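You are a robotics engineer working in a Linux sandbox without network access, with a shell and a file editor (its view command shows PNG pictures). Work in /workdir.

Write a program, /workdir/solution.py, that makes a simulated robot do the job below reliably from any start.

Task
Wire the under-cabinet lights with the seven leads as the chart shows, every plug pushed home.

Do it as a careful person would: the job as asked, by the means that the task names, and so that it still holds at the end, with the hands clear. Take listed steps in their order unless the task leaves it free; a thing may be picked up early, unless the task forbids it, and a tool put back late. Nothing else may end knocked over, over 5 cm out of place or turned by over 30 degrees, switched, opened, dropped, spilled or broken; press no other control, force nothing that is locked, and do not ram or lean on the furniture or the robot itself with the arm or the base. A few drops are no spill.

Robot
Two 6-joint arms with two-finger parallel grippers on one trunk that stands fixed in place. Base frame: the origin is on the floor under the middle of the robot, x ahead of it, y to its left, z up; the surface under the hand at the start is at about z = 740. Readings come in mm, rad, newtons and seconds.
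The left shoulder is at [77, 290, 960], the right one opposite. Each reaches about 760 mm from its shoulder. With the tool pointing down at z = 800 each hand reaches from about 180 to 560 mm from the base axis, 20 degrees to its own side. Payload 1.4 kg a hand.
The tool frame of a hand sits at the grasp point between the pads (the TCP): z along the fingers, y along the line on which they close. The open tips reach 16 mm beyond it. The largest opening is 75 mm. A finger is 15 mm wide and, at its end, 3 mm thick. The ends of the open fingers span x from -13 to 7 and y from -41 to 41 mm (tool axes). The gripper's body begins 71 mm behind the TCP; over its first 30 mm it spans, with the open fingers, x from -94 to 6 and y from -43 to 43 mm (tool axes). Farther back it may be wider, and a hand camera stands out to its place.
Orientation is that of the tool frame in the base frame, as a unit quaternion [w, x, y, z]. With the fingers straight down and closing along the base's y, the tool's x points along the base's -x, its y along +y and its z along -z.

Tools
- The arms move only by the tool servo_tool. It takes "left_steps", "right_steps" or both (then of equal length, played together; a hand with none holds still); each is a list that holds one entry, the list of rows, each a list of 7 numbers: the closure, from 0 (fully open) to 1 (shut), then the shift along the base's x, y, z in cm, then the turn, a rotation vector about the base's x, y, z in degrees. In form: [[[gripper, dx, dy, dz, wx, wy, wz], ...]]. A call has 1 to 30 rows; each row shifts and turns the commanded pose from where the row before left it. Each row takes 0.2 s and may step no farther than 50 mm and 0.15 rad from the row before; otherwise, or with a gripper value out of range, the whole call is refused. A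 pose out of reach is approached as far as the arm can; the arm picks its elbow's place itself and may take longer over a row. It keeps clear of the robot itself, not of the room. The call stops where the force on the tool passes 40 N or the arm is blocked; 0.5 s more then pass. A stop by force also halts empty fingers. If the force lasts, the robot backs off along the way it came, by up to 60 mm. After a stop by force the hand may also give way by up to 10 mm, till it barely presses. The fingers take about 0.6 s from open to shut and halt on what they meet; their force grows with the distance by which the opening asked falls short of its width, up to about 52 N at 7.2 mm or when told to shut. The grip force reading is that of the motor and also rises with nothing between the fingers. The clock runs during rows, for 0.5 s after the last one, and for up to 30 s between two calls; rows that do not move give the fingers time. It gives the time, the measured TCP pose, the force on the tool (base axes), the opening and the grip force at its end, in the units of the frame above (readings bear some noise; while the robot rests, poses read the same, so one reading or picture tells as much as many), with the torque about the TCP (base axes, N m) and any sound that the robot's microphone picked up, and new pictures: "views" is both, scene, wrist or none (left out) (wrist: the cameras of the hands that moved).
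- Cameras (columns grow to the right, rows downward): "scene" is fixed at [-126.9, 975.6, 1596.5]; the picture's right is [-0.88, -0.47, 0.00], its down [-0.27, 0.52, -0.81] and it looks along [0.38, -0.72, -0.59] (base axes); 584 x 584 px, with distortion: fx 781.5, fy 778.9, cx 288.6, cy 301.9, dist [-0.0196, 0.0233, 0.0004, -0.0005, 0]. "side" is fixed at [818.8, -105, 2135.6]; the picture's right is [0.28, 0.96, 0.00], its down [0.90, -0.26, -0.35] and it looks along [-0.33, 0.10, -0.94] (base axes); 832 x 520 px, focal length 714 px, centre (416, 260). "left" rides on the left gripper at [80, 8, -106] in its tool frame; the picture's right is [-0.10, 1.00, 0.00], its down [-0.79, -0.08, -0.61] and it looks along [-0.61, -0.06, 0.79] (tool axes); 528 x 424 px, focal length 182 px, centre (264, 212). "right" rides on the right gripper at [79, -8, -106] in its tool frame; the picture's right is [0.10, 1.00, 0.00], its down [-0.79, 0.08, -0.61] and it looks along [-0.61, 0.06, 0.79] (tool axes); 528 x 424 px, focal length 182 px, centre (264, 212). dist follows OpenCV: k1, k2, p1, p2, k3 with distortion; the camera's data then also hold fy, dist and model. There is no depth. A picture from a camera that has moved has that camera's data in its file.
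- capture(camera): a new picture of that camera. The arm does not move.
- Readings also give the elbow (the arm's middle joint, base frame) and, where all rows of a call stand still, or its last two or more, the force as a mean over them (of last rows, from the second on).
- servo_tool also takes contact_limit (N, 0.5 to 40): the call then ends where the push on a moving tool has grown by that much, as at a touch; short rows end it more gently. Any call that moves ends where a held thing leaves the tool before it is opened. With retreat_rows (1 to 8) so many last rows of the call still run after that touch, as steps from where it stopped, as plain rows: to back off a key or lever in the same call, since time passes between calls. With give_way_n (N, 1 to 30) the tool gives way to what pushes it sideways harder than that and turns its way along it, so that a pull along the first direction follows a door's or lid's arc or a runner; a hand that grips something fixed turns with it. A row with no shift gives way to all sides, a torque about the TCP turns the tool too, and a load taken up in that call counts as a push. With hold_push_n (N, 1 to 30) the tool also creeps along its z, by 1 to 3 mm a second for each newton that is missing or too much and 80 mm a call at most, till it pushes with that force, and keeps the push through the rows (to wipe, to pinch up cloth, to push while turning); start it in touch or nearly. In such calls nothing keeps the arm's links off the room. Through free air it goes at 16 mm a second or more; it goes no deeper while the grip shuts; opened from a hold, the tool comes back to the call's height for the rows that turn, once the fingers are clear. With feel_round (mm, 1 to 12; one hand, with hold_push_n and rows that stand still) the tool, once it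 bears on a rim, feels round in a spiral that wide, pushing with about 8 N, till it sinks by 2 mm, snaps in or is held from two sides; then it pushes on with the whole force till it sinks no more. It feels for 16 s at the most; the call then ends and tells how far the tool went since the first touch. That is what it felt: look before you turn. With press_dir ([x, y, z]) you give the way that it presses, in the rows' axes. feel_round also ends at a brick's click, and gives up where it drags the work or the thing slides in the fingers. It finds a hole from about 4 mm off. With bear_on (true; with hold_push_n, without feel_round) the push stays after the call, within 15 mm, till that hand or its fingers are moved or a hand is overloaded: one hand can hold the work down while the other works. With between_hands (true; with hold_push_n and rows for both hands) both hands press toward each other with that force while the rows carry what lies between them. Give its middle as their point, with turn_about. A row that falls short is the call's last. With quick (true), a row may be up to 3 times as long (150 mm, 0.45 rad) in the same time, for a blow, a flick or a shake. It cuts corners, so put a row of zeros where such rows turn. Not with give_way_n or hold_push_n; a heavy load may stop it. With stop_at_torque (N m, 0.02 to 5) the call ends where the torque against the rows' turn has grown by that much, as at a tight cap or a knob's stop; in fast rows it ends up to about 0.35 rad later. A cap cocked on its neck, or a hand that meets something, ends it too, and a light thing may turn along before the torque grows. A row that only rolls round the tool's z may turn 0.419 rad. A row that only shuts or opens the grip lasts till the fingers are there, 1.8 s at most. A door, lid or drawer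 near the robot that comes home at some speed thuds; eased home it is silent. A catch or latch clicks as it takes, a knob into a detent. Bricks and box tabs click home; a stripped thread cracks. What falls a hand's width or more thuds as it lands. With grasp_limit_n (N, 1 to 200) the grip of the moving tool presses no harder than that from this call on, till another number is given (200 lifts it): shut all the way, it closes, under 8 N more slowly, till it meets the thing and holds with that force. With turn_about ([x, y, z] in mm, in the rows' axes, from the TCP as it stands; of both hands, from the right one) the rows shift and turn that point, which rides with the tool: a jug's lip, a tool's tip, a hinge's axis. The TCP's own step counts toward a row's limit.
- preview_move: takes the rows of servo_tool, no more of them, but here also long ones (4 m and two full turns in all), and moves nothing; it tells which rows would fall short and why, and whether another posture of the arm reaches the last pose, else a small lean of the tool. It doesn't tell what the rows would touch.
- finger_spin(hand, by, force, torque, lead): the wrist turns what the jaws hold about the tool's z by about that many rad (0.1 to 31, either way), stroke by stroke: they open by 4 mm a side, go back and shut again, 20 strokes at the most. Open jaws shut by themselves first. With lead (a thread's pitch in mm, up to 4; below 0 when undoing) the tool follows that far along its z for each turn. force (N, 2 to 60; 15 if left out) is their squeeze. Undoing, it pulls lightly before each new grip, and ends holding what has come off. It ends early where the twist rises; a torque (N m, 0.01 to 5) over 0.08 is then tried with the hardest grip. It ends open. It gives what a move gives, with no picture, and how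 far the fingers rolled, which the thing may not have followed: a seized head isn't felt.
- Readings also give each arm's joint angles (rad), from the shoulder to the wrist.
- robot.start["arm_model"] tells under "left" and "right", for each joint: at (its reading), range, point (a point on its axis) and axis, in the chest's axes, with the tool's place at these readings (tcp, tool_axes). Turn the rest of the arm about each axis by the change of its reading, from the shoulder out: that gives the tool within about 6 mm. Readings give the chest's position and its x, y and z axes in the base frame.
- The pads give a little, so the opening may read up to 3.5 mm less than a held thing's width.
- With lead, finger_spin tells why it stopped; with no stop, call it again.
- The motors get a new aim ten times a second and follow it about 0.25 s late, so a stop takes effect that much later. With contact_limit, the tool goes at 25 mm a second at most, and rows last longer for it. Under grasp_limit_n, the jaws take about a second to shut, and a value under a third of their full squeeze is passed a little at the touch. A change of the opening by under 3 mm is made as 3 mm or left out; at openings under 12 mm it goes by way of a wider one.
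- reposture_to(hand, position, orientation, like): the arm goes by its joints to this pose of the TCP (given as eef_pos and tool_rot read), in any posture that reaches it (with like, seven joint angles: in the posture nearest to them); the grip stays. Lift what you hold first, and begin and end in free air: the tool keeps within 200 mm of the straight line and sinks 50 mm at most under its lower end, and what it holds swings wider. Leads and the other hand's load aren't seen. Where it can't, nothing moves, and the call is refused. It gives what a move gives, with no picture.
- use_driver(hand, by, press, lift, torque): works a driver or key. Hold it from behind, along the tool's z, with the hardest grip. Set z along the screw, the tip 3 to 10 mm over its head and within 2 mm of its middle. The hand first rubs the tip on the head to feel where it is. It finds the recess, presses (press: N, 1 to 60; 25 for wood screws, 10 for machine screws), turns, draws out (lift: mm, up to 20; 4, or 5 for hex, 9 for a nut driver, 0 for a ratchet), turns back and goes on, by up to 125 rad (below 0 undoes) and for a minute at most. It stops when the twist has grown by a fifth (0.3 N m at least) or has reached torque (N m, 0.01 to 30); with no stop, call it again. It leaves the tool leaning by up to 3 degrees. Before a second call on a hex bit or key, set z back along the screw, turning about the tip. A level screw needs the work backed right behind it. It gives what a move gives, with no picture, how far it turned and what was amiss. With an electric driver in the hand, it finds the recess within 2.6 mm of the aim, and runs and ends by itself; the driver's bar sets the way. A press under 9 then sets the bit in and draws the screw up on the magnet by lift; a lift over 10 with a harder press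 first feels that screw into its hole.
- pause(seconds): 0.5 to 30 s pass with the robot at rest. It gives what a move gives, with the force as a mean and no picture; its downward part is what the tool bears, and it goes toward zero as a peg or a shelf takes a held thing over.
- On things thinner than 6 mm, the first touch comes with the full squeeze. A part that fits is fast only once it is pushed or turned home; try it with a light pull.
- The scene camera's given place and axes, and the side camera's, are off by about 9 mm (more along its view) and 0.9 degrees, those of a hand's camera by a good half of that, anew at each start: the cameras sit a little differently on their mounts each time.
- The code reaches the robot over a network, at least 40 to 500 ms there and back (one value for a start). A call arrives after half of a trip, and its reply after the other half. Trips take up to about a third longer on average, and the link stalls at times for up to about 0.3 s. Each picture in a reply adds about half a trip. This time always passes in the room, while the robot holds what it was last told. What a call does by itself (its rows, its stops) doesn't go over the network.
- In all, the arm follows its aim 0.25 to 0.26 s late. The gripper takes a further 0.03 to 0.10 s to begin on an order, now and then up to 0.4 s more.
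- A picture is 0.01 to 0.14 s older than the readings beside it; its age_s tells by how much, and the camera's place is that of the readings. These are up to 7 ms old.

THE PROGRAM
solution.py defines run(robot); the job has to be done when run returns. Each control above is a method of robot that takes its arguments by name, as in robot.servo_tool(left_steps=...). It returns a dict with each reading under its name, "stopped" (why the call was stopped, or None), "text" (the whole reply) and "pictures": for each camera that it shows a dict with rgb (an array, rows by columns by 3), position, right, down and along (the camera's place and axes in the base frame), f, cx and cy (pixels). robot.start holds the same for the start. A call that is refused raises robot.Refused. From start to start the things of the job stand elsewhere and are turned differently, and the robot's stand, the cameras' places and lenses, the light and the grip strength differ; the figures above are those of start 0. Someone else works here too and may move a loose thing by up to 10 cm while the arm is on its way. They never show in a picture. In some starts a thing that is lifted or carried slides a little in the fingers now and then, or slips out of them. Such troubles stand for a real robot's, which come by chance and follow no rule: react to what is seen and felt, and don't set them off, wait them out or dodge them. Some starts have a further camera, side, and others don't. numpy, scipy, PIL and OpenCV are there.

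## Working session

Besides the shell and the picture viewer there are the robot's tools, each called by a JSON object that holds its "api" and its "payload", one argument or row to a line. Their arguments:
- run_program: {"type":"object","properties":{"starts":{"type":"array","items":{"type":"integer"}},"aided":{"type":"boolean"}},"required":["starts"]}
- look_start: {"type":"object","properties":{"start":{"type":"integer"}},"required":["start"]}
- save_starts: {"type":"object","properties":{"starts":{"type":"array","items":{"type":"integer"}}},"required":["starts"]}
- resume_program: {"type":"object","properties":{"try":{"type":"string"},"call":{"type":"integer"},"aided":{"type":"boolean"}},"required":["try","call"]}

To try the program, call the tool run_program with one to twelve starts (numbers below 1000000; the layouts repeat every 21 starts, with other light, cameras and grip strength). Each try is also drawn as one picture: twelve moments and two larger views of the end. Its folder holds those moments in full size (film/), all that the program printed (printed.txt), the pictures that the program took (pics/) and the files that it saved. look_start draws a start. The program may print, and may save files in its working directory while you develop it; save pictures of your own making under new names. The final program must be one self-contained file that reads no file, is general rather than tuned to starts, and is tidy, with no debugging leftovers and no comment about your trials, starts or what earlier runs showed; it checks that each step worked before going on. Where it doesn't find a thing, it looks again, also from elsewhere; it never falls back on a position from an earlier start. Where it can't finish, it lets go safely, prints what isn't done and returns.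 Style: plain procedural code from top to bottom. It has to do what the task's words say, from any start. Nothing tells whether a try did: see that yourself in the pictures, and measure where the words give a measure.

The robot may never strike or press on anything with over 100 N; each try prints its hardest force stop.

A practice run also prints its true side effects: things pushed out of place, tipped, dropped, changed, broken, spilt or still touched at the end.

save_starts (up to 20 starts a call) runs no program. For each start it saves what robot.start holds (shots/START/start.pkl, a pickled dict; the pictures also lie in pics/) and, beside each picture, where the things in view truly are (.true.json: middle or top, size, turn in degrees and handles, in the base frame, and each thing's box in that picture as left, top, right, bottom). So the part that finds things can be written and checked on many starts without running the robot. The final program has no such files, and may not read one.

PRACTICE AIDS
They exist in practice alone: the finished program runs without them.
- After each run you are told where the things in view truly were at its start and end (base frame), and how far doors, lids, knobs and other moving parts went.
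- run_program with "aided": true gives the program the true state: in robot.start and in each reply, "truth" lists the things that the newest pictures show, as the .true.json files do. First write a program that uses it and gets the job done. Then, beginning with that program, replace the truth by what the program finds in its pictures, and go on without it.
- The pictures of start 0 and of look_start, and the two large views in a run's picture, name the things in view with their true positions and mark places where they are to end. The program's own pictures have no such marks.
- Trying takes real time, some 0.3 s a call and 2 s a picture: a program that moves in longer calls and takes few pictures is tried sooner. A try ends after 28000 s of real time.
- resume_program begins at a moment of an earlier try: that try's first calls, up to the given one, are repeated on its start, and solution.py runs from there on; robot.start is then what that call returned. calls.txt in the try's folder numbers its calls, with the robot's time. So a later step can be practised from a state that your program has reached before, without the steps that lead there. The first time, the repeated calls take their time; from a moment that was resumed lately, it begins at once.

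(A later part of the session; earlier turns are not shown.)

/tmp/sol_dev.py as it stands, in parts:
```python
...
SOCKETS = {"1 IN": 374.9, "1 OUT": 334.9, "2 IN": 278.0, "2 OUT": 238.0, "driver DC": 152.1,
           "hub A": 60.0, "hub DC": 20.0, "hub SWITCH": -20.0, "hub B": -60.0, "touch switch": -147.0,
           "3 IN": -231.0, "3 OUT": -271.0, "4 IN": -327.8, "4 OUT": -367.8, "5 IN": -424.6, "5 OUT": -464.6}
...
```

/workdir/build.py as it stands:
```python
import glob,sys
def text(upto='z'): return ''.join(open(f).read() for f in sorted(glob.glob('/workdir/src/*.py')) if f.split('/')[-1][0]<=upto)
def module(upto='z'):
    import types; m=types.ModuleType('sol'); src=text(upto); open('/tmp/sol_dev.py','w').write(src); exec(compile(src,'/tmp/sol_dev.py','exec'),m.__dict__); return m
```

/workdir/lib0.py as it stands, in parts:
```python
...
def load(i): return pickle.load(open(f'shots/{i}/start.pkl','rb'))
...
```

View /workdir/v/a.png

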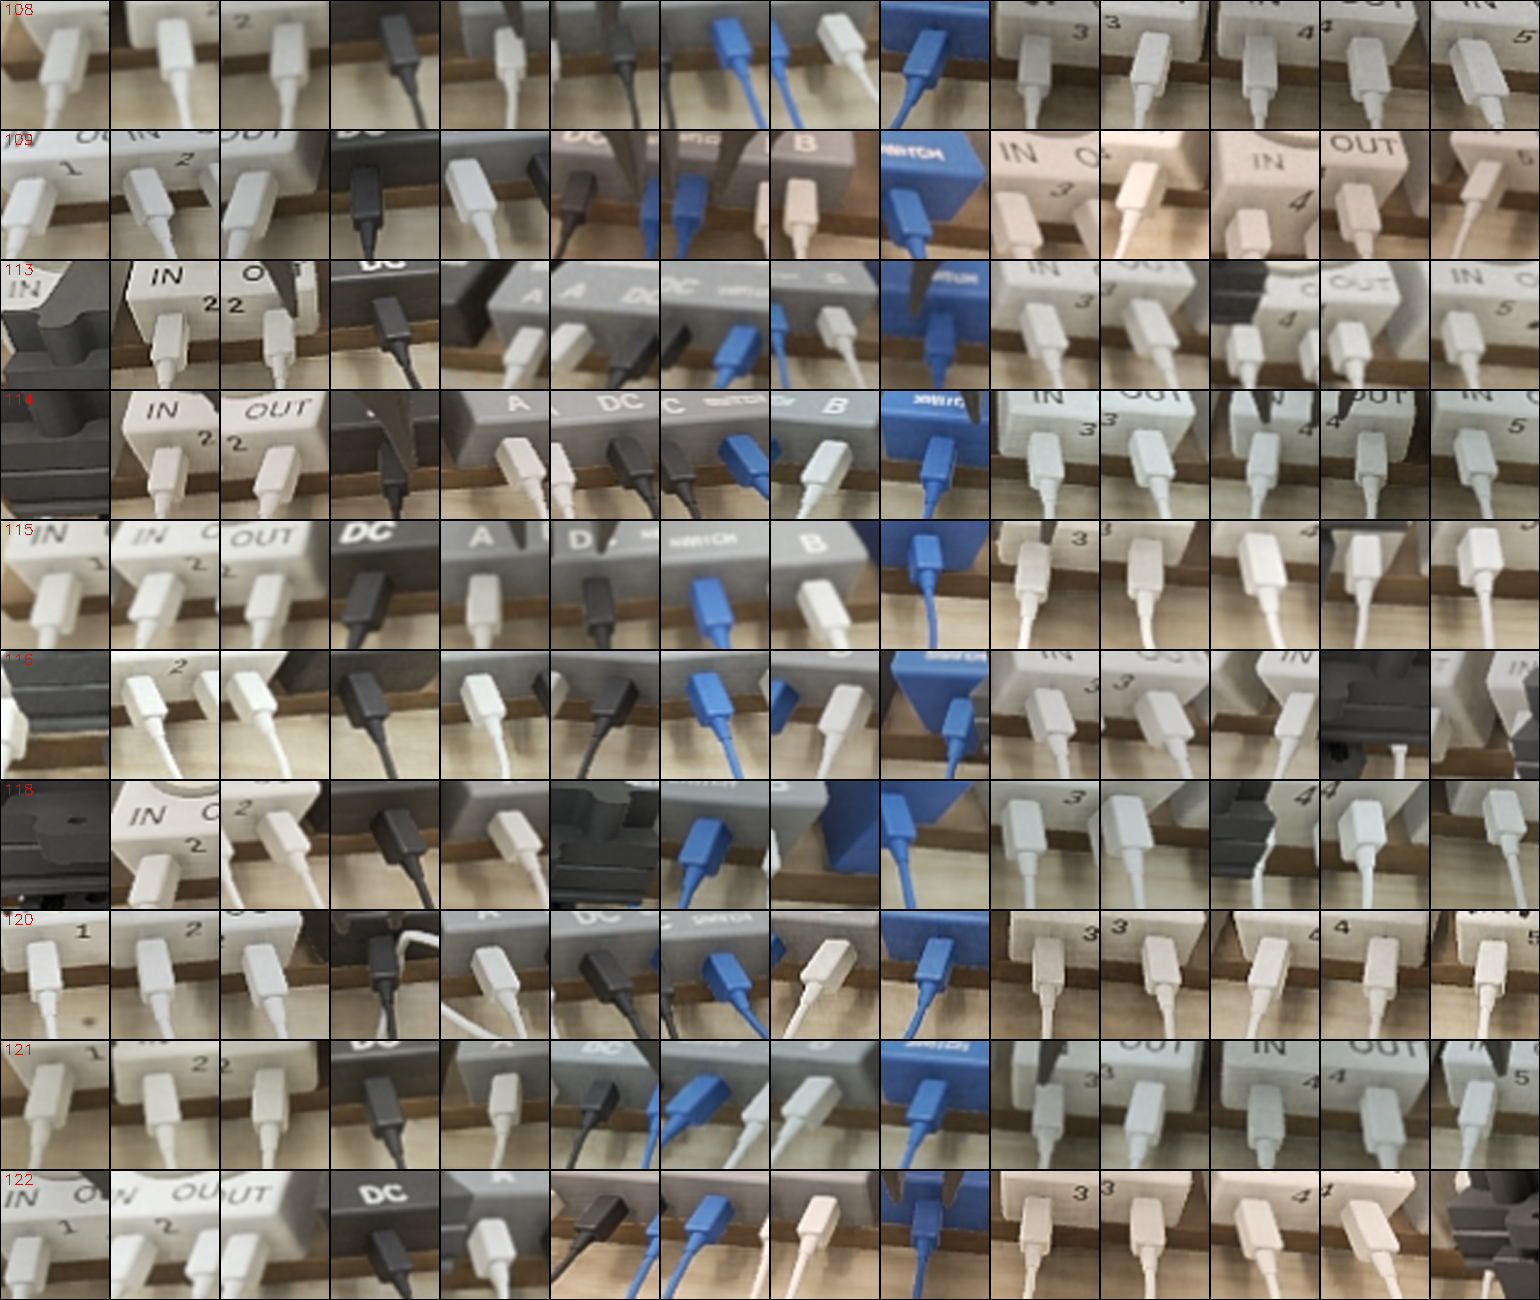

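{"api": "run_program", "payload": {
  "starts": [123,124,125,126,127,128,129,130,131,132]
}}

```text
start 123: the program ran to its end; ended at 1630 s after 614 calls; force stops 0; side effects: none; picture: runs/051_start123/film.png
truly, at the start (base frame, mm): white lead middle [328.0, 393.0, 743.0]; white plug middle [433.0, 398.0, 747.0], turned -104.0 degrees; white plug middle [418.0, 339.0, 747.0], turned -104.0 degrees; white lead middle [357.0, 270.0, 743.0]; white plug middle [459.0, 299.0, 747.0], turned -91.0 degrees; white plug middle [458.0, 239.0, 747.0], turned -91.0 degrees; blue lead middle [331.0, 171.0, 743.0]; blue plug middle [440.0, 182.0, 747.0], turned -100.0 degrees; blue plug middle [429.0, 123.0, 747.0], turned -100.0 degrees; white lead middle [411.0, 46.0, 743.0]; white plug middle [510.0, 79.0, 747.0], turned -88.0 degrees; white plug middle [512.0, 19.0, 747.0], turned -88.0 degrees; white lead middle [322.0, -134.0, 743.0]; white plug middle [425.0, -110.0, 747.0], turned -94.0 degrees; white plug middle [421.0, -170.0, 747.0], turned -94.0 degrees; black lead middle [392.0, -322.0, 745.0]
truly, at the end (base frame, mm): white lead middle [464.0, 222.0, 765.0]; white plug middle [547.0, 333.0, 782.0], turned -90.0 degrees; white plug middle [546.0, 115.0, 782.0], turned -91.0 degrees; white lead middle [468.0, 367.0, 763.0]; white plug middle [547.0, 293.0, 782.0], turned -91.0 degrees; white plug middle [546.0, 430.0, 781.0], turned -90.0 degrees; blue lead middle [448.0, -30.0, 761.0]; blue plug middle [549.0, 35.0, 782.0], turned -90.0 degrees; blue plug middle [549.0, -92.0, 782.0], turned -90.0 degrees; white lead middle [456.0, -92.0, 761.0]; white plug middle [547.0, -5.0, 782.0], turned -90.0 degrees; white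 plug middle [547.0, -176.0, 782.0], turned -90.0 degrees; white lead middle [448.0, -247.0, 761.0]; white plug middle [547.0, -216.0, 782.0], turned -90.0 degrees; white plug middle [547.0, -273.0, 782.0], turned -90.0 degrees; black lead middle [448.0, 144.0, 760.0]

start 124: the program ran to its end; ended at 1296 s after 447 calls; force stops 0; side effects: none; picture: runs/051_start124/film.png
truly, at the start (base frame, mm): white lead middle [313.0, 259.0, 743.0]; white plug middle [416.0, 251.0, 747.0], turned -111.0 degrees; white plug middle [395.0, 195.0, 747.0], turned -111.0 degrees; white lead middle [336.0, 117.0, 743.0]; white plug middle [439.0, 91.0, 747.0], turned -120.0 degrees; white plug middle [409.0, 40.0, 747.0], turned -120.0 degrees; blue lead middle [419.0, 11.0, 744.0]; blue plug middle [506.0, 84.0, 747.0], turned -97.0 degrees; blue plug middle [499.0, 25.0, 747.0], turned -97.0 degrees; white lead middle [400.0, -77.0, 743.0]; white plug middle [503.0, -86.0, 747.0], turned -112.0 degrees; white plug middle [481.0, -141.0, 747.0], turned -112.0 degrees; white lead middle [348.0, -270.0, 743.0]; white plug middle [452.0, -248.0, 747.0], turned -95.0 degrees; white plug middle [447.0, -308.0, 747.0], turned -95.0 degrees; black lead middle [382.0, -383.0, 743.0]
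truly, at the end (base frame, mm): white lead middle [453.0, 210.0, 761.0]; white plug middle [547.0, 280.0, 782.0], turned -90.0 degrees; white plug middle [547.0, 143.0, 782.0], turned -90.0 degrees; white lead middle [461.0, 73.0, 764.0]; white plug middle [547.0, 183.0, 782.0], turned -90.0 degrees; white plug middle [547.0, -35.0, 782.0], turned -91.0 degrees; blue lead middle [458.0, -210.0, 764.0]; blue plug middle [549.0, -115.0, 782.0], turned -90.0 degrees; blue plug middle [549.0, -242.0, 782.0], turned -90.0 degrees; white lead middle [457.0, -241.0, 760.0]; white plug middle [547.0, -155.0, 782.0], turned -90.0 degrees; white plug middle [547.0, -326.0, 782.0], turned -90.0 degrees; white lead middle [448.0, -397.0, 761.0]; white plug middle [547.0, -366.0, 782.0], turned -90.0 degrees; white plug middle [547.0, -423.0, 782.0], turned -90.0 degrees; black lead middle [448.0, -10.0, 761.0]

start 125: the program ran to its end; ended at 1316 s after 471 calls; force stops 0; side effects: none; picture: runs/051_start125/film.png
truly, at the start (base frame, mm): white lead middle [304.0, 439.0, 743.0]; white plug middle [405.0, 416.0, 747.0], turned -120.0 degrees; white plug middle [375.0, 364.0, 747.0], turned -120.0 degrees; white lead middle [400.0, 231.0, 743.0]; white plug middle [502.0, 261.0, 747.0], turned -90.0 degrees; white plug middle [501.0, 201.0, 747.0], turned -90.0 degrees; blue lead middle [367.0, 111.0, 743.0]; blue plug middle [470.0, 149.0, 747.0], turned -85.0 degrees; blue plug middle [475.0, 90.0, 747.0], turned -85.0 degrees; white lead middle [339.0, -50.0, 743.0]; white plug middle [411.0, 25.0, 747.0], turned -61.0 degrees; white plug middle [440.0, -27.0, 747.0], turned -61.0 degrees; white lead middle [344.0, -151.0, 743.0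]; white plug middle [441.0, -110.0, 747.0], turned -84.0 degrees; white plug middle [448.0, -170.0, 747.0], turned -84.0 degrees; black lead middle [411.0, -221.0, 743.0]
truly, at the end (base frame, mm): white lead middle [453.0, 359.0, 761.0]; white plug middle [547.0, 430.0, 782.0], turned -89.0 degrees; white plug middle [547.0, 293.0, 782.0], turned -90.0 degrees; white lead middle [460.0, 223.0, 766.0]; white plug middle [547.0, 333.0, 782.0], turned -89.0 degrees; white plug middle [547.0, 115.0, 782.0], turned -91.0 degrees; blue lead middle [447.0, -30.0, 761.0]; blue plug middle [549.0, 35.0, 782.0], turned -89.0 degrees; blue plug middle [549.0, -92.0, 782.0], turned -90.0 degrees; white lead middle [456.0, -89.0, 761.0]; white plug middle [547.0, -5.0, 782.0], turned -89.0 degrees; white plug middle [547.0, -176.0, 782.0], turned -90.0 degrees; white lead middle [448.0, -247.0, 761.0]; white plug middle [547.0, -216.0, 782.0], turned -90.0 degrees; white plug middle [547.0, -273.0, 782.0], turned -90.0 degrees; black lead middle [450.0, 125.0, 761.0]

start 126: the program ran to its end; ended at 1155 s after 510 calls; force stops 1, the hardest at 40 N; side effects: none; picture: runs/051_start126/film.png
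truly, at the start (base frame, mm): white lead middle [345.0, 400.0, 743.0]; white plug middle [448.0, 386.0, 747.0], turned -115.0 degrees; white plug middle [423.0, 331.0, 747.0], turned -115.0 degrees; white lead middle [290.0, 206.0, 743.0]; white plug middle [383.0, 259.0, 747.0], turned -77.0 degrees; white plug middle [396.0, 200.0, 747.0], turned -77.0 degrees; blue lead middle [327.0, 79.0, 745.0]; blue plug middle [416.0, 145.0, 747.0], turned -68.0 degrees; blue plug middle [437.0, 90.0, 748.0], turned -70.0 degrees; white lead middle [340.0, 64.0, 766.0]; white plug middle [437.0, 22.0, 747.0], turned -15.0 degrees; white plug middle [363.0, -28.0, 750.0], turned -76.0 degrees; white lead middle [313.0, -108.0, 743.0]; white plug middle [418.0, -124.0, 747.0], turned -116.0 degrees; white plug middle [392.0, -178.0, 747.0], turned -115.0 degrees; black lead middle [285.0, -267.0, 743.0]
truly, at the end (base frame, mm): white lead middle [403.0, 364.0, 760.0]; white plug middle [497.0, 430.0, 782.0], turned -90.0 degrees; white plug middle [496.0, 293.0, 781.0], turned -90.0 degrees; white lead middle [435.0, 238.0, 771.0]; white plug middle [497.0, 333.0, 782.0], turned -90.0 degrees; white plug middle [496.0, 116.0, 782.0], turned -93.0 degrees; blue lead middle [398.0, -32.0, 760.0]; blue plug middle [499.0, 35.0, 782.0], turned -90.0 degrees; blue plug middle [499.0, -92.0, 782.0], turned -90.0 degrees; white lead middle [407.0, -89.0, 765.0]; white plug middle [497.0, -5.0, 782.0], turned -134.0 degrees; white plug middle [496.0, -176.0, 782.0], turned -79.0 degrees; white lead middle [398.0, -246.0, 761.0]; white plug middle [497.0, -216.0, 782.0], turned -90.0 degrees; white plug middle [497.0, -273.0, 782.0], turned -90.0 degrees; black lead middle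 [416.0, 145.0, 762.0]

start 127: the program ran to its end; ended at 1431 s after 548 calls; force stops 2, the hardest at 40 N; side effects: none; picture: runs/051_start127/film.png
truly, at the start (base frame, mm): white lead middle [305.0, 324.0, 743.0]; white plug middle [407.0, 348.0, 747.0], turned -93.0 degrees; white plug middle [403.0, 288.0, 747.0], turned -93.0 degrees; white lead middle [282.0, 95.0, 743.0]; white plug middle [375.0, 146.0, 747.0], turned -78.0 degrees; white plug middle [387.0, 87.0, 747.0], turned -78.0 degrees; blue lead middle [405.0, 94.0, 745.0]; blue plug middle [515.0, 110.0, 747.0], turned -101.0 degrees; blue plug middle [504.0, 50.0, 747.0], turned -101.0 degrees; white lead middle [391.0, 9.0, 743.0]; white plug middle [494.0, -8.0, 747.0], turned -116.0 degrees; white plug middle [468.0, -62.0, 747.0], turned -116.0 degrees; white lead middle [397.0, -192.0, 743.0]; white plug middle [500.0, -171.0, 747.0], turned -95.0 degrees; white plug middle [495.0, -230.0, 747.0], turned -95.0 degrees; black lead middle [275.0, -215.0, 742.0]
truly, at the end (base frame, mm): white lead middle [453.0, 310.0, 761.0]; white plug middle [546.0, 380.0, 782.0], turned -90.0 degrees; white plug middle [547.0, 243.0, 782.0], turned -90.0 degrees; white lead middle [461.0, 173.0, 764.0]; white plug middle [547.0, 283.0, 782.0], turned -89.0 degrees; white plug middle [547.0, 65.0, 782.0], turned -91.0 degrees; blue lead middle [448.0, -83.0, 761.0]; blue plug middle [549.0, -15.0, 782.0], turned -90.0 degrees; blue plug middle [548.0, -142.0, 782.0], turned -90.0 degrees; white lead middle [457.0, -139.0, 761.0]; white plug middle [547.0, -55.0, 782.0], turned -89.0 degrees; white plug middle [547.0, -226.0, 782.0], turned -90.0 degrees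; white lead middle [448.0, -297.0, 761.0]; white plug middle [547.0, -266.0, 782.0], turned -90.0 degrees; white plug middle [547.0, -323.0, 782.0], turned -90.0 degrees; black lead middle [448.0, 89.0, 760.0]

start 128: the program ran to its end; ended at 1337 s after 522 calls; force stops 0; side effects: none; picture: runs/051_start128/film.png
truly, at the start (base frame, mm): white lead middle [393.0, 239.0, 743.0]; white plug middle [494.0, 264.0, 747.0], turned -93.0 degrees; white plug middle [491.0, 204.0, 747.0], turned -93.0 degrees; white lead middle [404.0, 53.0, 743.0]; white plug middle [495.0, 109.0, 747.0], turned -77.0 degrees; white plug middle [510.0, 51.0, 747.0], turned -76.0 degrees; blue lead middle [360.0, -31.0, 743.0]; blue plug middle [470.0, -30.0, 747.0], turned -102.0 degrees; blue plug middle [458.0, -62.0, 747.0], turned -94.0 degrees; white lead middle [396.0, -151.0, 743.0]; white plug middle [500.0, -148.0, 747.0], turned -105.0 degrees; white plug middle [485.0, -206.0, 747.0], turned -105.0 degrees; white lead middle [307.0, -175.0, 744.0]; white plug middle [416.0, -169.0, 747.0], turned -100.0 degrees; white plug middle [396.0, -223.0, 747.0], turned -101.0 degrees; black lead middle [323.0, -410.0, 743.0]
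truly, at the end (base frame, mm): white lead middle [453.0, 210.0, 760.0]; white plug middle [546.0, 280.0, 782.0], turned -90.0 degrees; white plug middle [547.0, 143.0, 782.0], turned -90.0 degrees; white lead middle [462.0, 74.0, 761.0]; white plug middle [547.0, 183.0, 782.0], turned -89.0 degrees; white plug middle [547.0, -35.0, 782.0], turned -91.0 degrees; blue lead middle [454.0, -173.0, 774.0]; blue plug middle [549.0, -242.0, 782.0], turned -90.0 degrees; blue plug middle [549.0, -115.0, 782.0], turned -49.0 degrees; white lead middle [456.0, -242.0, 761.0]; white plug middle [547.0, -155.0, 782.0], turned -89.0 degrees; white plug middle [547.0, -326.0, 782.0], turned -90.0 degrees; white lead middle [448.0, -398.0, 761.0]; white plug middle [547.0, -366.0, 782.0], turned -89.0 degrees; white plug middle [547.0, -423.0, 782.0], turned -89.0 degrees; black lead middle [464.0, -5.0, 764.0]

start 129: the program ran to its end; ended at 1425 s after 549 calls; force stops 0; side effects: none; picture: runs/051_start129/film.png
truly, at the start (base frame, mm): white lead middle [337.0, 388.0, 743.0]; white plug middle [441.0, 395.0, 747.0], turned -103.0 degrees; white plug middle [428.0, 337.0, 747.0], turned -103.0 degrees; white lead middle [381.0, 212.0, 744.0]; white plug middle [463.0, 274.0, 747.0], turned -75.0 degrees; white plug middle [494.0, 207.0, 747.0], turned -79.0 degrees; blue lead middle [384.0, 156.0, 744.0]; blue plug middle [494.0, 146.0, 747.0], turned -113.0 degrees; blue plug middle [472.0, 89.0, 747.0], turned -109.0 degrees; white lead middle [411.0, -26.0, 743.0]; white plug middle [511.0, 4.0, 747.0], turned -90.0 degrees; white plug middle [511.0, -56.0, 747.0], turned -90.0 degrees; white lead middle [380.0, -140.0, 744.0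]; white plug middle [478.0, -100.0, 747.0], turned -84.0 degrees; white plug middle [484.0, -160.0, 747.0], turned -86.0 degrees; black lead middle [358.0, -211.0, 744.0]
truly, at the end (base frame, mm): white lead middle [465.0, 223.0, 761.0]; white plug middle [547.0, 333.0, 782.0], turned -90.0 degrees; white plug middle [546.0, 115.0, 782.0], turned -91.0 degrees; white lead middle [451.0, 359.0, 760.0]; white plug middle [547.0, 430.0, 782.0], turned -89.0 degrees; white plug middle [547.0, 293.0, 782.0], turned -90.0 degrees; blue lead middle [448.0, -21.0, 771.0]; blue plug middle [549.0, 35.0, 782.0], turned -85.0 degrees; blue plug middle [549.0, -92.0, 782.0], turned -4.0 degrees; white lead middle [473.0, -109.0, 765.0]; white plug middle [547.0, -5.0, 782.0], turned -89.0 degrees; white plug middle [547.0, -176.0, 782.0], turned -90.0 degrees; white lead middle [447.0, -247.0, 773.0]; white plug middle [547.0, -216.0, 782.0], turned -148.0 degrees; white plug middle [546.0, -273.0, 782.0], turned 24.0 degrees; black lead middle [448.0, 145.0, 760.0]

start 130: the program ran to its end; ended at 1146 s after 475 calls; force stops 0; side effects: none; picture: runs/051_start130/film.png
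truly, at the start (base frame, mm): white lead middle [258.0, 333.0, 743.0]; white plug middle [361.0, 352.0, 747.0], turned -96.0 degrees; white plug middle [354.0, 292.0, 747.0], turned -96.0 degrees; white lead middle [355.0, 242.0, 743.0]; white plug middle [463.0, 235.0, 747.0], turned -114.0 degrees; white plug middle [439.0, 180.0, 747.0], turned -113.0 degrees; blue lead middle [279.0, 31.0, 743.0]; blue plug middle [374.0, 86.0, 747.0], turned -76.0 degrees; blue plug middle [388.0, 28.0, 747.0], turned -76.0 degrees; white lead middle [341.0, -77.0, 743.0]; white plug middle [437.0, -42.0, 747.0], turned -83.0 degrees; white plug middle [444.0, -102.0, 747.0], turned -83.0 degrees; white lead middle [251.0, -173.0, 743.0]; white plug middle [342.0, -122.0, 747.0], turned -77.0 degrees; white plug middle [357.0, -179.0, 747.0], turned -81.0 degrees; black lead middle [315.0, -179.0, 746.0]
truly, at the end (base frame, mm): white lead middle [419.0, 315.0, 765.0]; white plug middle [497.0, 243.0, 782.0], turned -91.0 degrees; white plug middle [497.0, 380.0, 782.0], turned -89.0 degrees; white lead middle [413.0, 177.0, 761.0]; white plug middle [497.0, 283.0, 782.0], turned -89.0 degrees; white plug middle [497.0, 65.0, 782.0], turned -91.0 degrees; blue lead middle [398.0, -80.0, 761.0]; blue plug middle [499.0, -15.0, 782.0], turned -90.0 degrees; blue plug middle [499.0, -142.0, 782.0], turned -90.0 degrees; white lead middle [406.0, -138.0, 761.0]; white plug middle [497.0, -55.0, 782.0], turned -90.0 degrees; white plug middle [497.0, -226.0, 782.0], turned -90.0 degrees; white lead middle [398.0, -297.0, 761.0]; white plug middle [497.0, -266.0, 782.0], turned -90.0 degrees; white plug middle [497.0, -323.0, 782.0], turned -90.0 degrees; black lead middle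 [414.0, 93.0, 763.0]

start 131: the program ran to its end; ended at 1205 s after 504 calls; force stops 0; side effects: none; picture: runs/051_start131/film.png
truly, at the start (base frame, mm): white lead middle [298.0, 297.0, 743.0]; white plug middle [402.0, 286.0, 747.0], turned -113.0 degrees; white plug middle [379.0, 231.0, 747.0], turned -113.0 degrees; white lead middle [352.0, 158.0, 743.0]; white plug middle [458.0, 151.0, 747.0], turned -110.0 degrees; white plug middle [437.0, 95.0, 747.0], turned -110.0 degrees; blue lead middle [368.0, 10.0, 743.0]; blue plug middle [477.0, 24.0, 747.0], turned -99.0 degrees; blue plug middle [468.0, -35.0, 747.0], turned -99.0 degrees; white lead middle [380.0, -97.0, 743.0]; white plug middle [483.0, -77.0, 747.0], turned -96.0 degrees; white plug middle [477.0, -137.0, 747.0], turned -96.0 degrees; white lead middle [300.0, -172.0, 743.0]; white plug middle [386.0, -110.0, 747.0], turned -70.0 degrees; white plug middle [406.0, -166.0, 747.0], turned -71.0 degrees; black lead middle [288.0, -334.0, 743.0]
truly, at the end (base frame, mm): white lead middle [453.0, 264.0, 761.0]; white plug middle [547.0, 330.0, 782.0], turned -90.0 degrees; white plug middle [547.0, 193.0, 782.0], turned -90.0 degrees; white lead middle [480.0, 139.0, 770.0]; white plug middle [547.0, 233.0, 782.0], turned -90.0 degrees; white plug middle [547.0, 15.0, 782.0], turned -91.0 degrees; blue lead middle [448.0, -130.0, 761.0]; blue plug middle [549.0, -65.0, 782.0], turned -90.0 degrees; blue plug middle [549.0, -192.0, 782.0], turned -90.0 degrees; white lead middle [457.0, -189.0, 762.0]; white plug middle [547.0, -105.0, 782.0], turned -90.0 degrees; white plug middle [547.0, -276.0, 782.0], turned -90.0 degrees; white lead middle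 [448.0, -347.0, 761.0]; white plug middle [547.0, -316.0, 781.0], turned -90.0 degrees; white plug middle [547.0, -373.0, 782.0], turned -90.0 degrees; black lead middle [465.0, 45.0, 762.0]

start 132: the program ran to its end; ended at 1316 s after 507 calls; force stops 0; side effects: none; picture: runs/051_start132/film.png
truly, at the start (base frame, mm): white lead middle [301.0, 315.0, 743.0]; white plug middle [378.0, 385.0, 747.0], turned -64.0 degrees; white plug middle [404.0, 331.0, 747.0], turned -64.0 degrees; white lead middle [405.0, 204.0, 743.0]; white plug middle [478.0, 282.0, 747.0], turned -60.0 degrees; white plug middle [507.0, 229.0, 747.0], turned -60.0 degrees; blue lead middle [362.0, 141.0, 744.0]; blue plug middle [469.0, 170.0, 747.0], turned -91.0 degrees; blue plug middle [468.0, 109.0, 747.0], turned -93.0 degrees; white lead middle [413.0, 27.0, 744.0]; white plug middle [513.0, 53.0, 747.0], turned -91.0 degrees; white plug middle [512.0, -4.0, 747.0], turned -92.0 degrees; white lead middle [396.0, -25.0, 744.0]; white plug middle [500.0, -48.0, 747.0], turned -119.0 degrees; white plug middle [470.0, -100.0, 747.0], turned -120.0 degrees; black lead middle [384.0, -270.0, 743.0]
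truly, at the end (base frame, mm): white lead middle [469.0, 366.0, 764.0]; white plug middle [547.0, 293.0, 782.0], turned -91.0 degrees; white plug middle [547.0, 430.0, 782.0], turned -90.0 degrees; white lead middle [463.0, 223.0, 759.0]; white plug middle [547.0, 333.0, 782.0], turned -90.0 degrees; white plug middle [547.0, 115.0, 782.0], turned -91.0 degrees; blue lead middle [448.0, -30.0, 760.0]; blue plug middle [549.0, 35.0, 782.0], turned -90.0 degrees; blue plug middle [549.0, -92.0, 782.0], turned -90.0 degrees; white lead middle [456.0, -88.0, 761.0]; white plug middle [547.0, -5.0, 782.0], turned -90.0 degrees; white plug middle [547.0, -176.0, 781.0], turned -90.0 degrees; white lead middle [448.0, -247.0, 761.0]; white plug middle [547.0, -216.0, 782.0], turned -90.0 degrees; white plug middle [547.0, -273.0, 782.0], turned -90.0 degrees; black lead middle [465.0, 134.0, 764.0]
```

```bash
cd /workdir; for s in 123 124 125 126 127 128 129 130 131 132; do echo "== $s: $(cat runs/051_start$s/printed.txt | head -5)"; done; cat endv.py; python endv.py 051 123:547:55 124:547:-95 125:547:55 126:497:55 127:547:5 128:547:-95 129:547:55 130:497:5 131:547:-45 132:547:55
```

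```text
== 123: 
== 124: 
== 125: 
== 126: 
== 127: 
== 128: 
== 129: 
== 130: 
== 131: 
== 132: 
"""endv.py RUNNO hubx:huby ... : rectified strip of the sockets from the last survey, one row per start"""
import sys,glob,json,numpy as np,cv2
sys.path.insert(0,'/workdir')
import build; S=build.module()
rows=[]
for arg in sys.argv[2:]:
    s,x,y=arg.split(':'); x,y=float(x)+14.3,float(y); d=f'runs/{sys.argv[1]}_start{s}'
    F=sorted(glob.glob(d+'/pics/*t.json'),key=lambda f:int(f.split('/')[-1].split('_')[0]))[-14:]
    T=[]
    for name in sorted((n for j in S.JOINS for n in j[1:]),key=lambda n:-S.SOCKETS[n]):
        P=np.array([x-12,y+S.SOCKETS[name],782.]); C=[]
        for f in F:
            j=json.load(open(f)); v=P-j['position']; z=v@j['along']; u=np.array([v@j['right'],v@j['down']])*j['f']/z+[j['cx'],j['cy']]
            if z>50 and 30<u[0]<500 and 30<u[1]<395 and not(u[1]>190 and 190<u[0]<340): C.append((np.linalg.norm(v)+abs(v[1]),f,tuple(u)))
        _,f,u=min(C); t=cv2.getRectSubPix(cv2.imread(f[:-4]+'png'),(44,52),u)
        T.append(cv2.copyMakeBorder(cv2.resize(t,(108,128),interpolation=cv2.INTER_CUBIC)[::-1,::-1],1,1,1,1,0))
    r=np.hstack(T); cv2.putText(r,s,(3,14),0,.5,(0,0,255)); rows.append(r)
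cv2.imwrite('v/a.png',np.vstack(rows))
```

View /workdir/v/a.png

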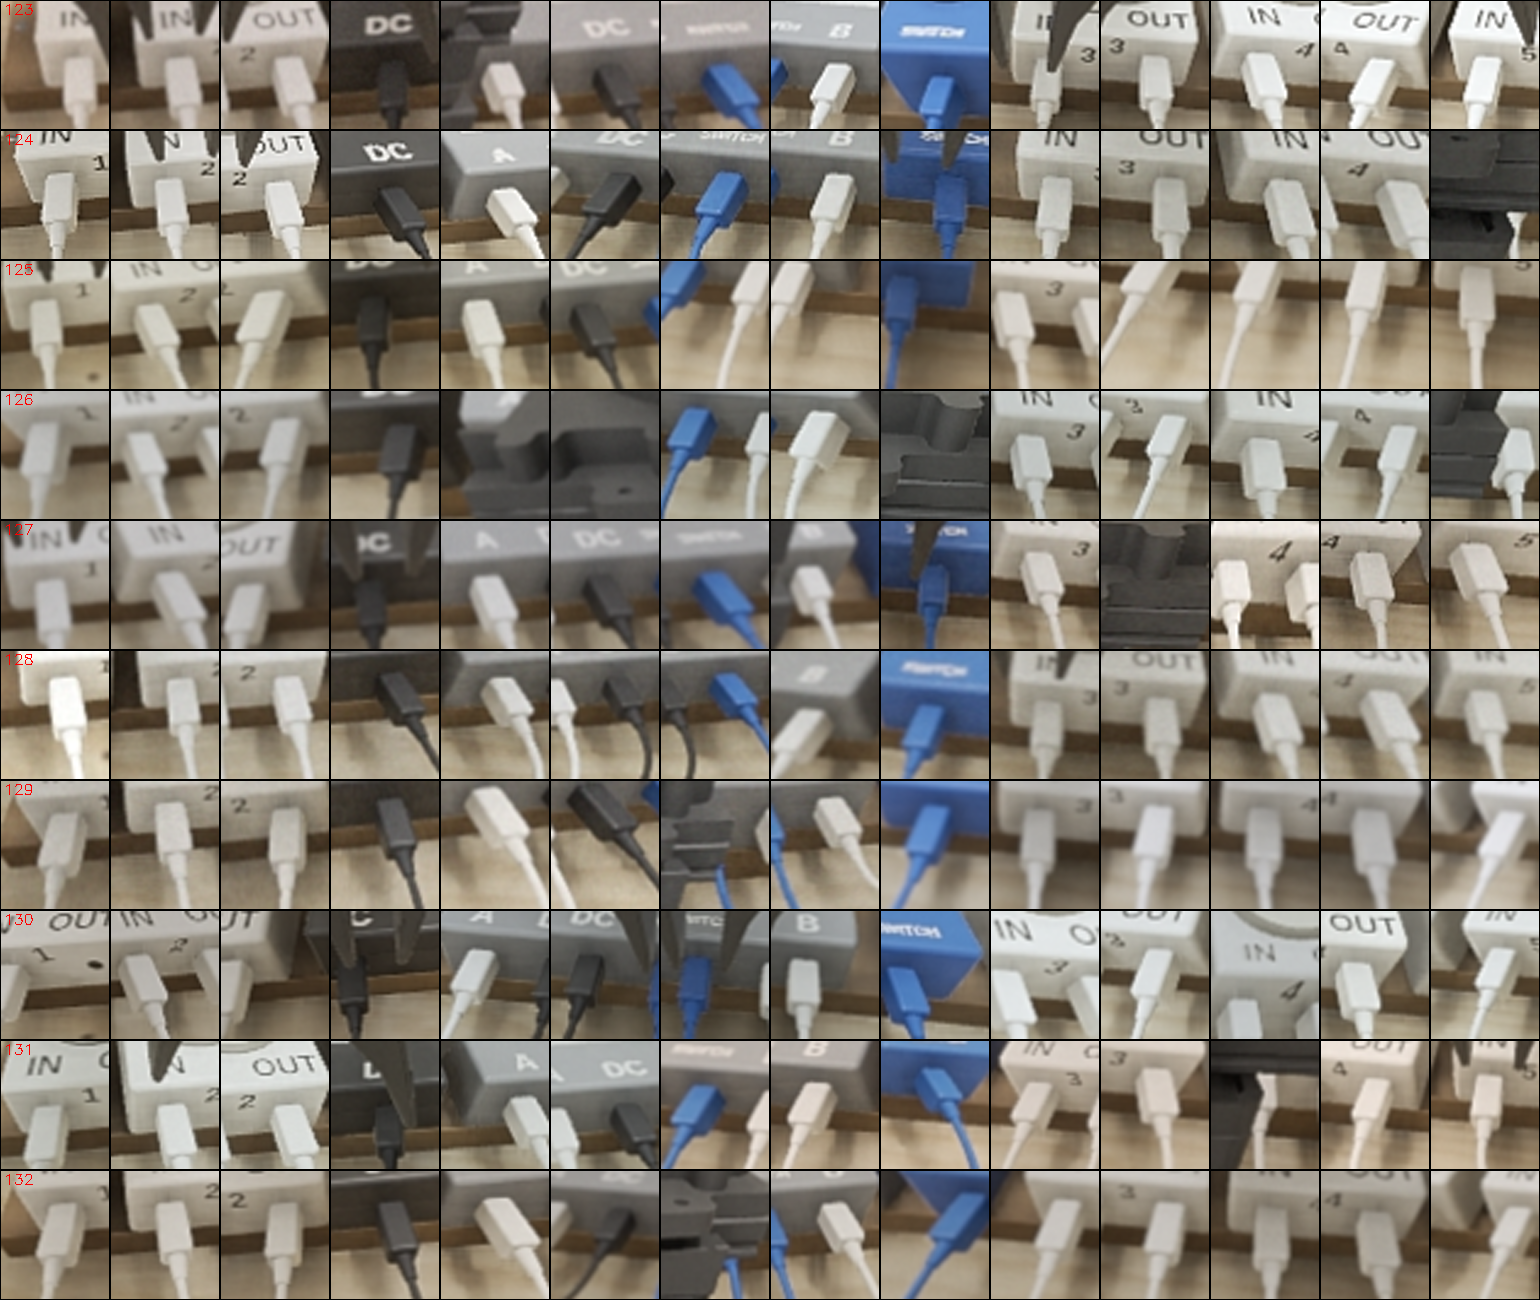

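```bash
cd /workdir; ls runs/051_start126 runs/051_start126/film
```

```text
runs/051_start126:
calls.txt
film
film.png
pics
printed.txt
solution.py

runs/051_start126/film:
00_0s.png
01_42s.png
02_81s.png
03_129s.png
04_204s.png
05_290s.png
06_359s.png
07_501s.png
08_691s.png
09_855s.png
10_1009s.png
11_1155s.png
```

```bash
cd /workdir && cat > endw.py <<'E'
"""endw.py RUNNO start:hubx:huby:socket ... : the last six views of one socket, one row each"""
import sys,glob,json,numpy as np,cv2
sys.path.insert(0,'/workdir')
import build; S=build.module()
rows=[]
for arg in sys.argv[2:]:
    s,x,y,name=arg.split(':'); x,y=float(x)+14.3,float(y); d=f'runs/{sys.argv[1]}_start{s}'
    F=sorted(glob.glob(d+'/pics/*t.json'),key=lambda f:int(f.split('/')[-1].split('_')[0]))[-40:]
    P=np.array([x-12,y+S.SOCKETS[name],782.]); C=[]
    for f in F:
        j=json.load(open(f)); v=P-j['position']; z=v@j['along']; u=np.array([v@j['right'],v@j['down']])*j['f']/z+[j['cx'],j['cy']]
        if z>50 and np.linalg.norm(v)<260 and 30<u[0]<500 and 30<u[1]<395: C.append((f,tuple(u)))
    T=[]
    for f,u in C[-6:]:
        t=cv2.getRectSubPix(cv2.imread(f[:-4]+'png'),(64,64),u)
        t=np.ascontiguousarray(cv2.resize(t,(220,220),interpolation=cv2.INTER_CUBIC)[::-1,::-1]); cv2.putText(t,s+' '+name+' '+f.split('/')[-1][:4],(3,14),0,.5,(0,0,255)); T.append(t)
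    T+=[np.zeros((220,220,3),np.uint8)]*(6-len(T)); rows.append(np.hstack(T))
cv2.imwrite('v/a.png',np.vstack(rows))
E
python endw.py 051 "126:497:55:hub DC" "124:547:-95:5 IN" "126:497:55:5 IN" "125:547:55:4 OUT"
```

```text
(no output)
```

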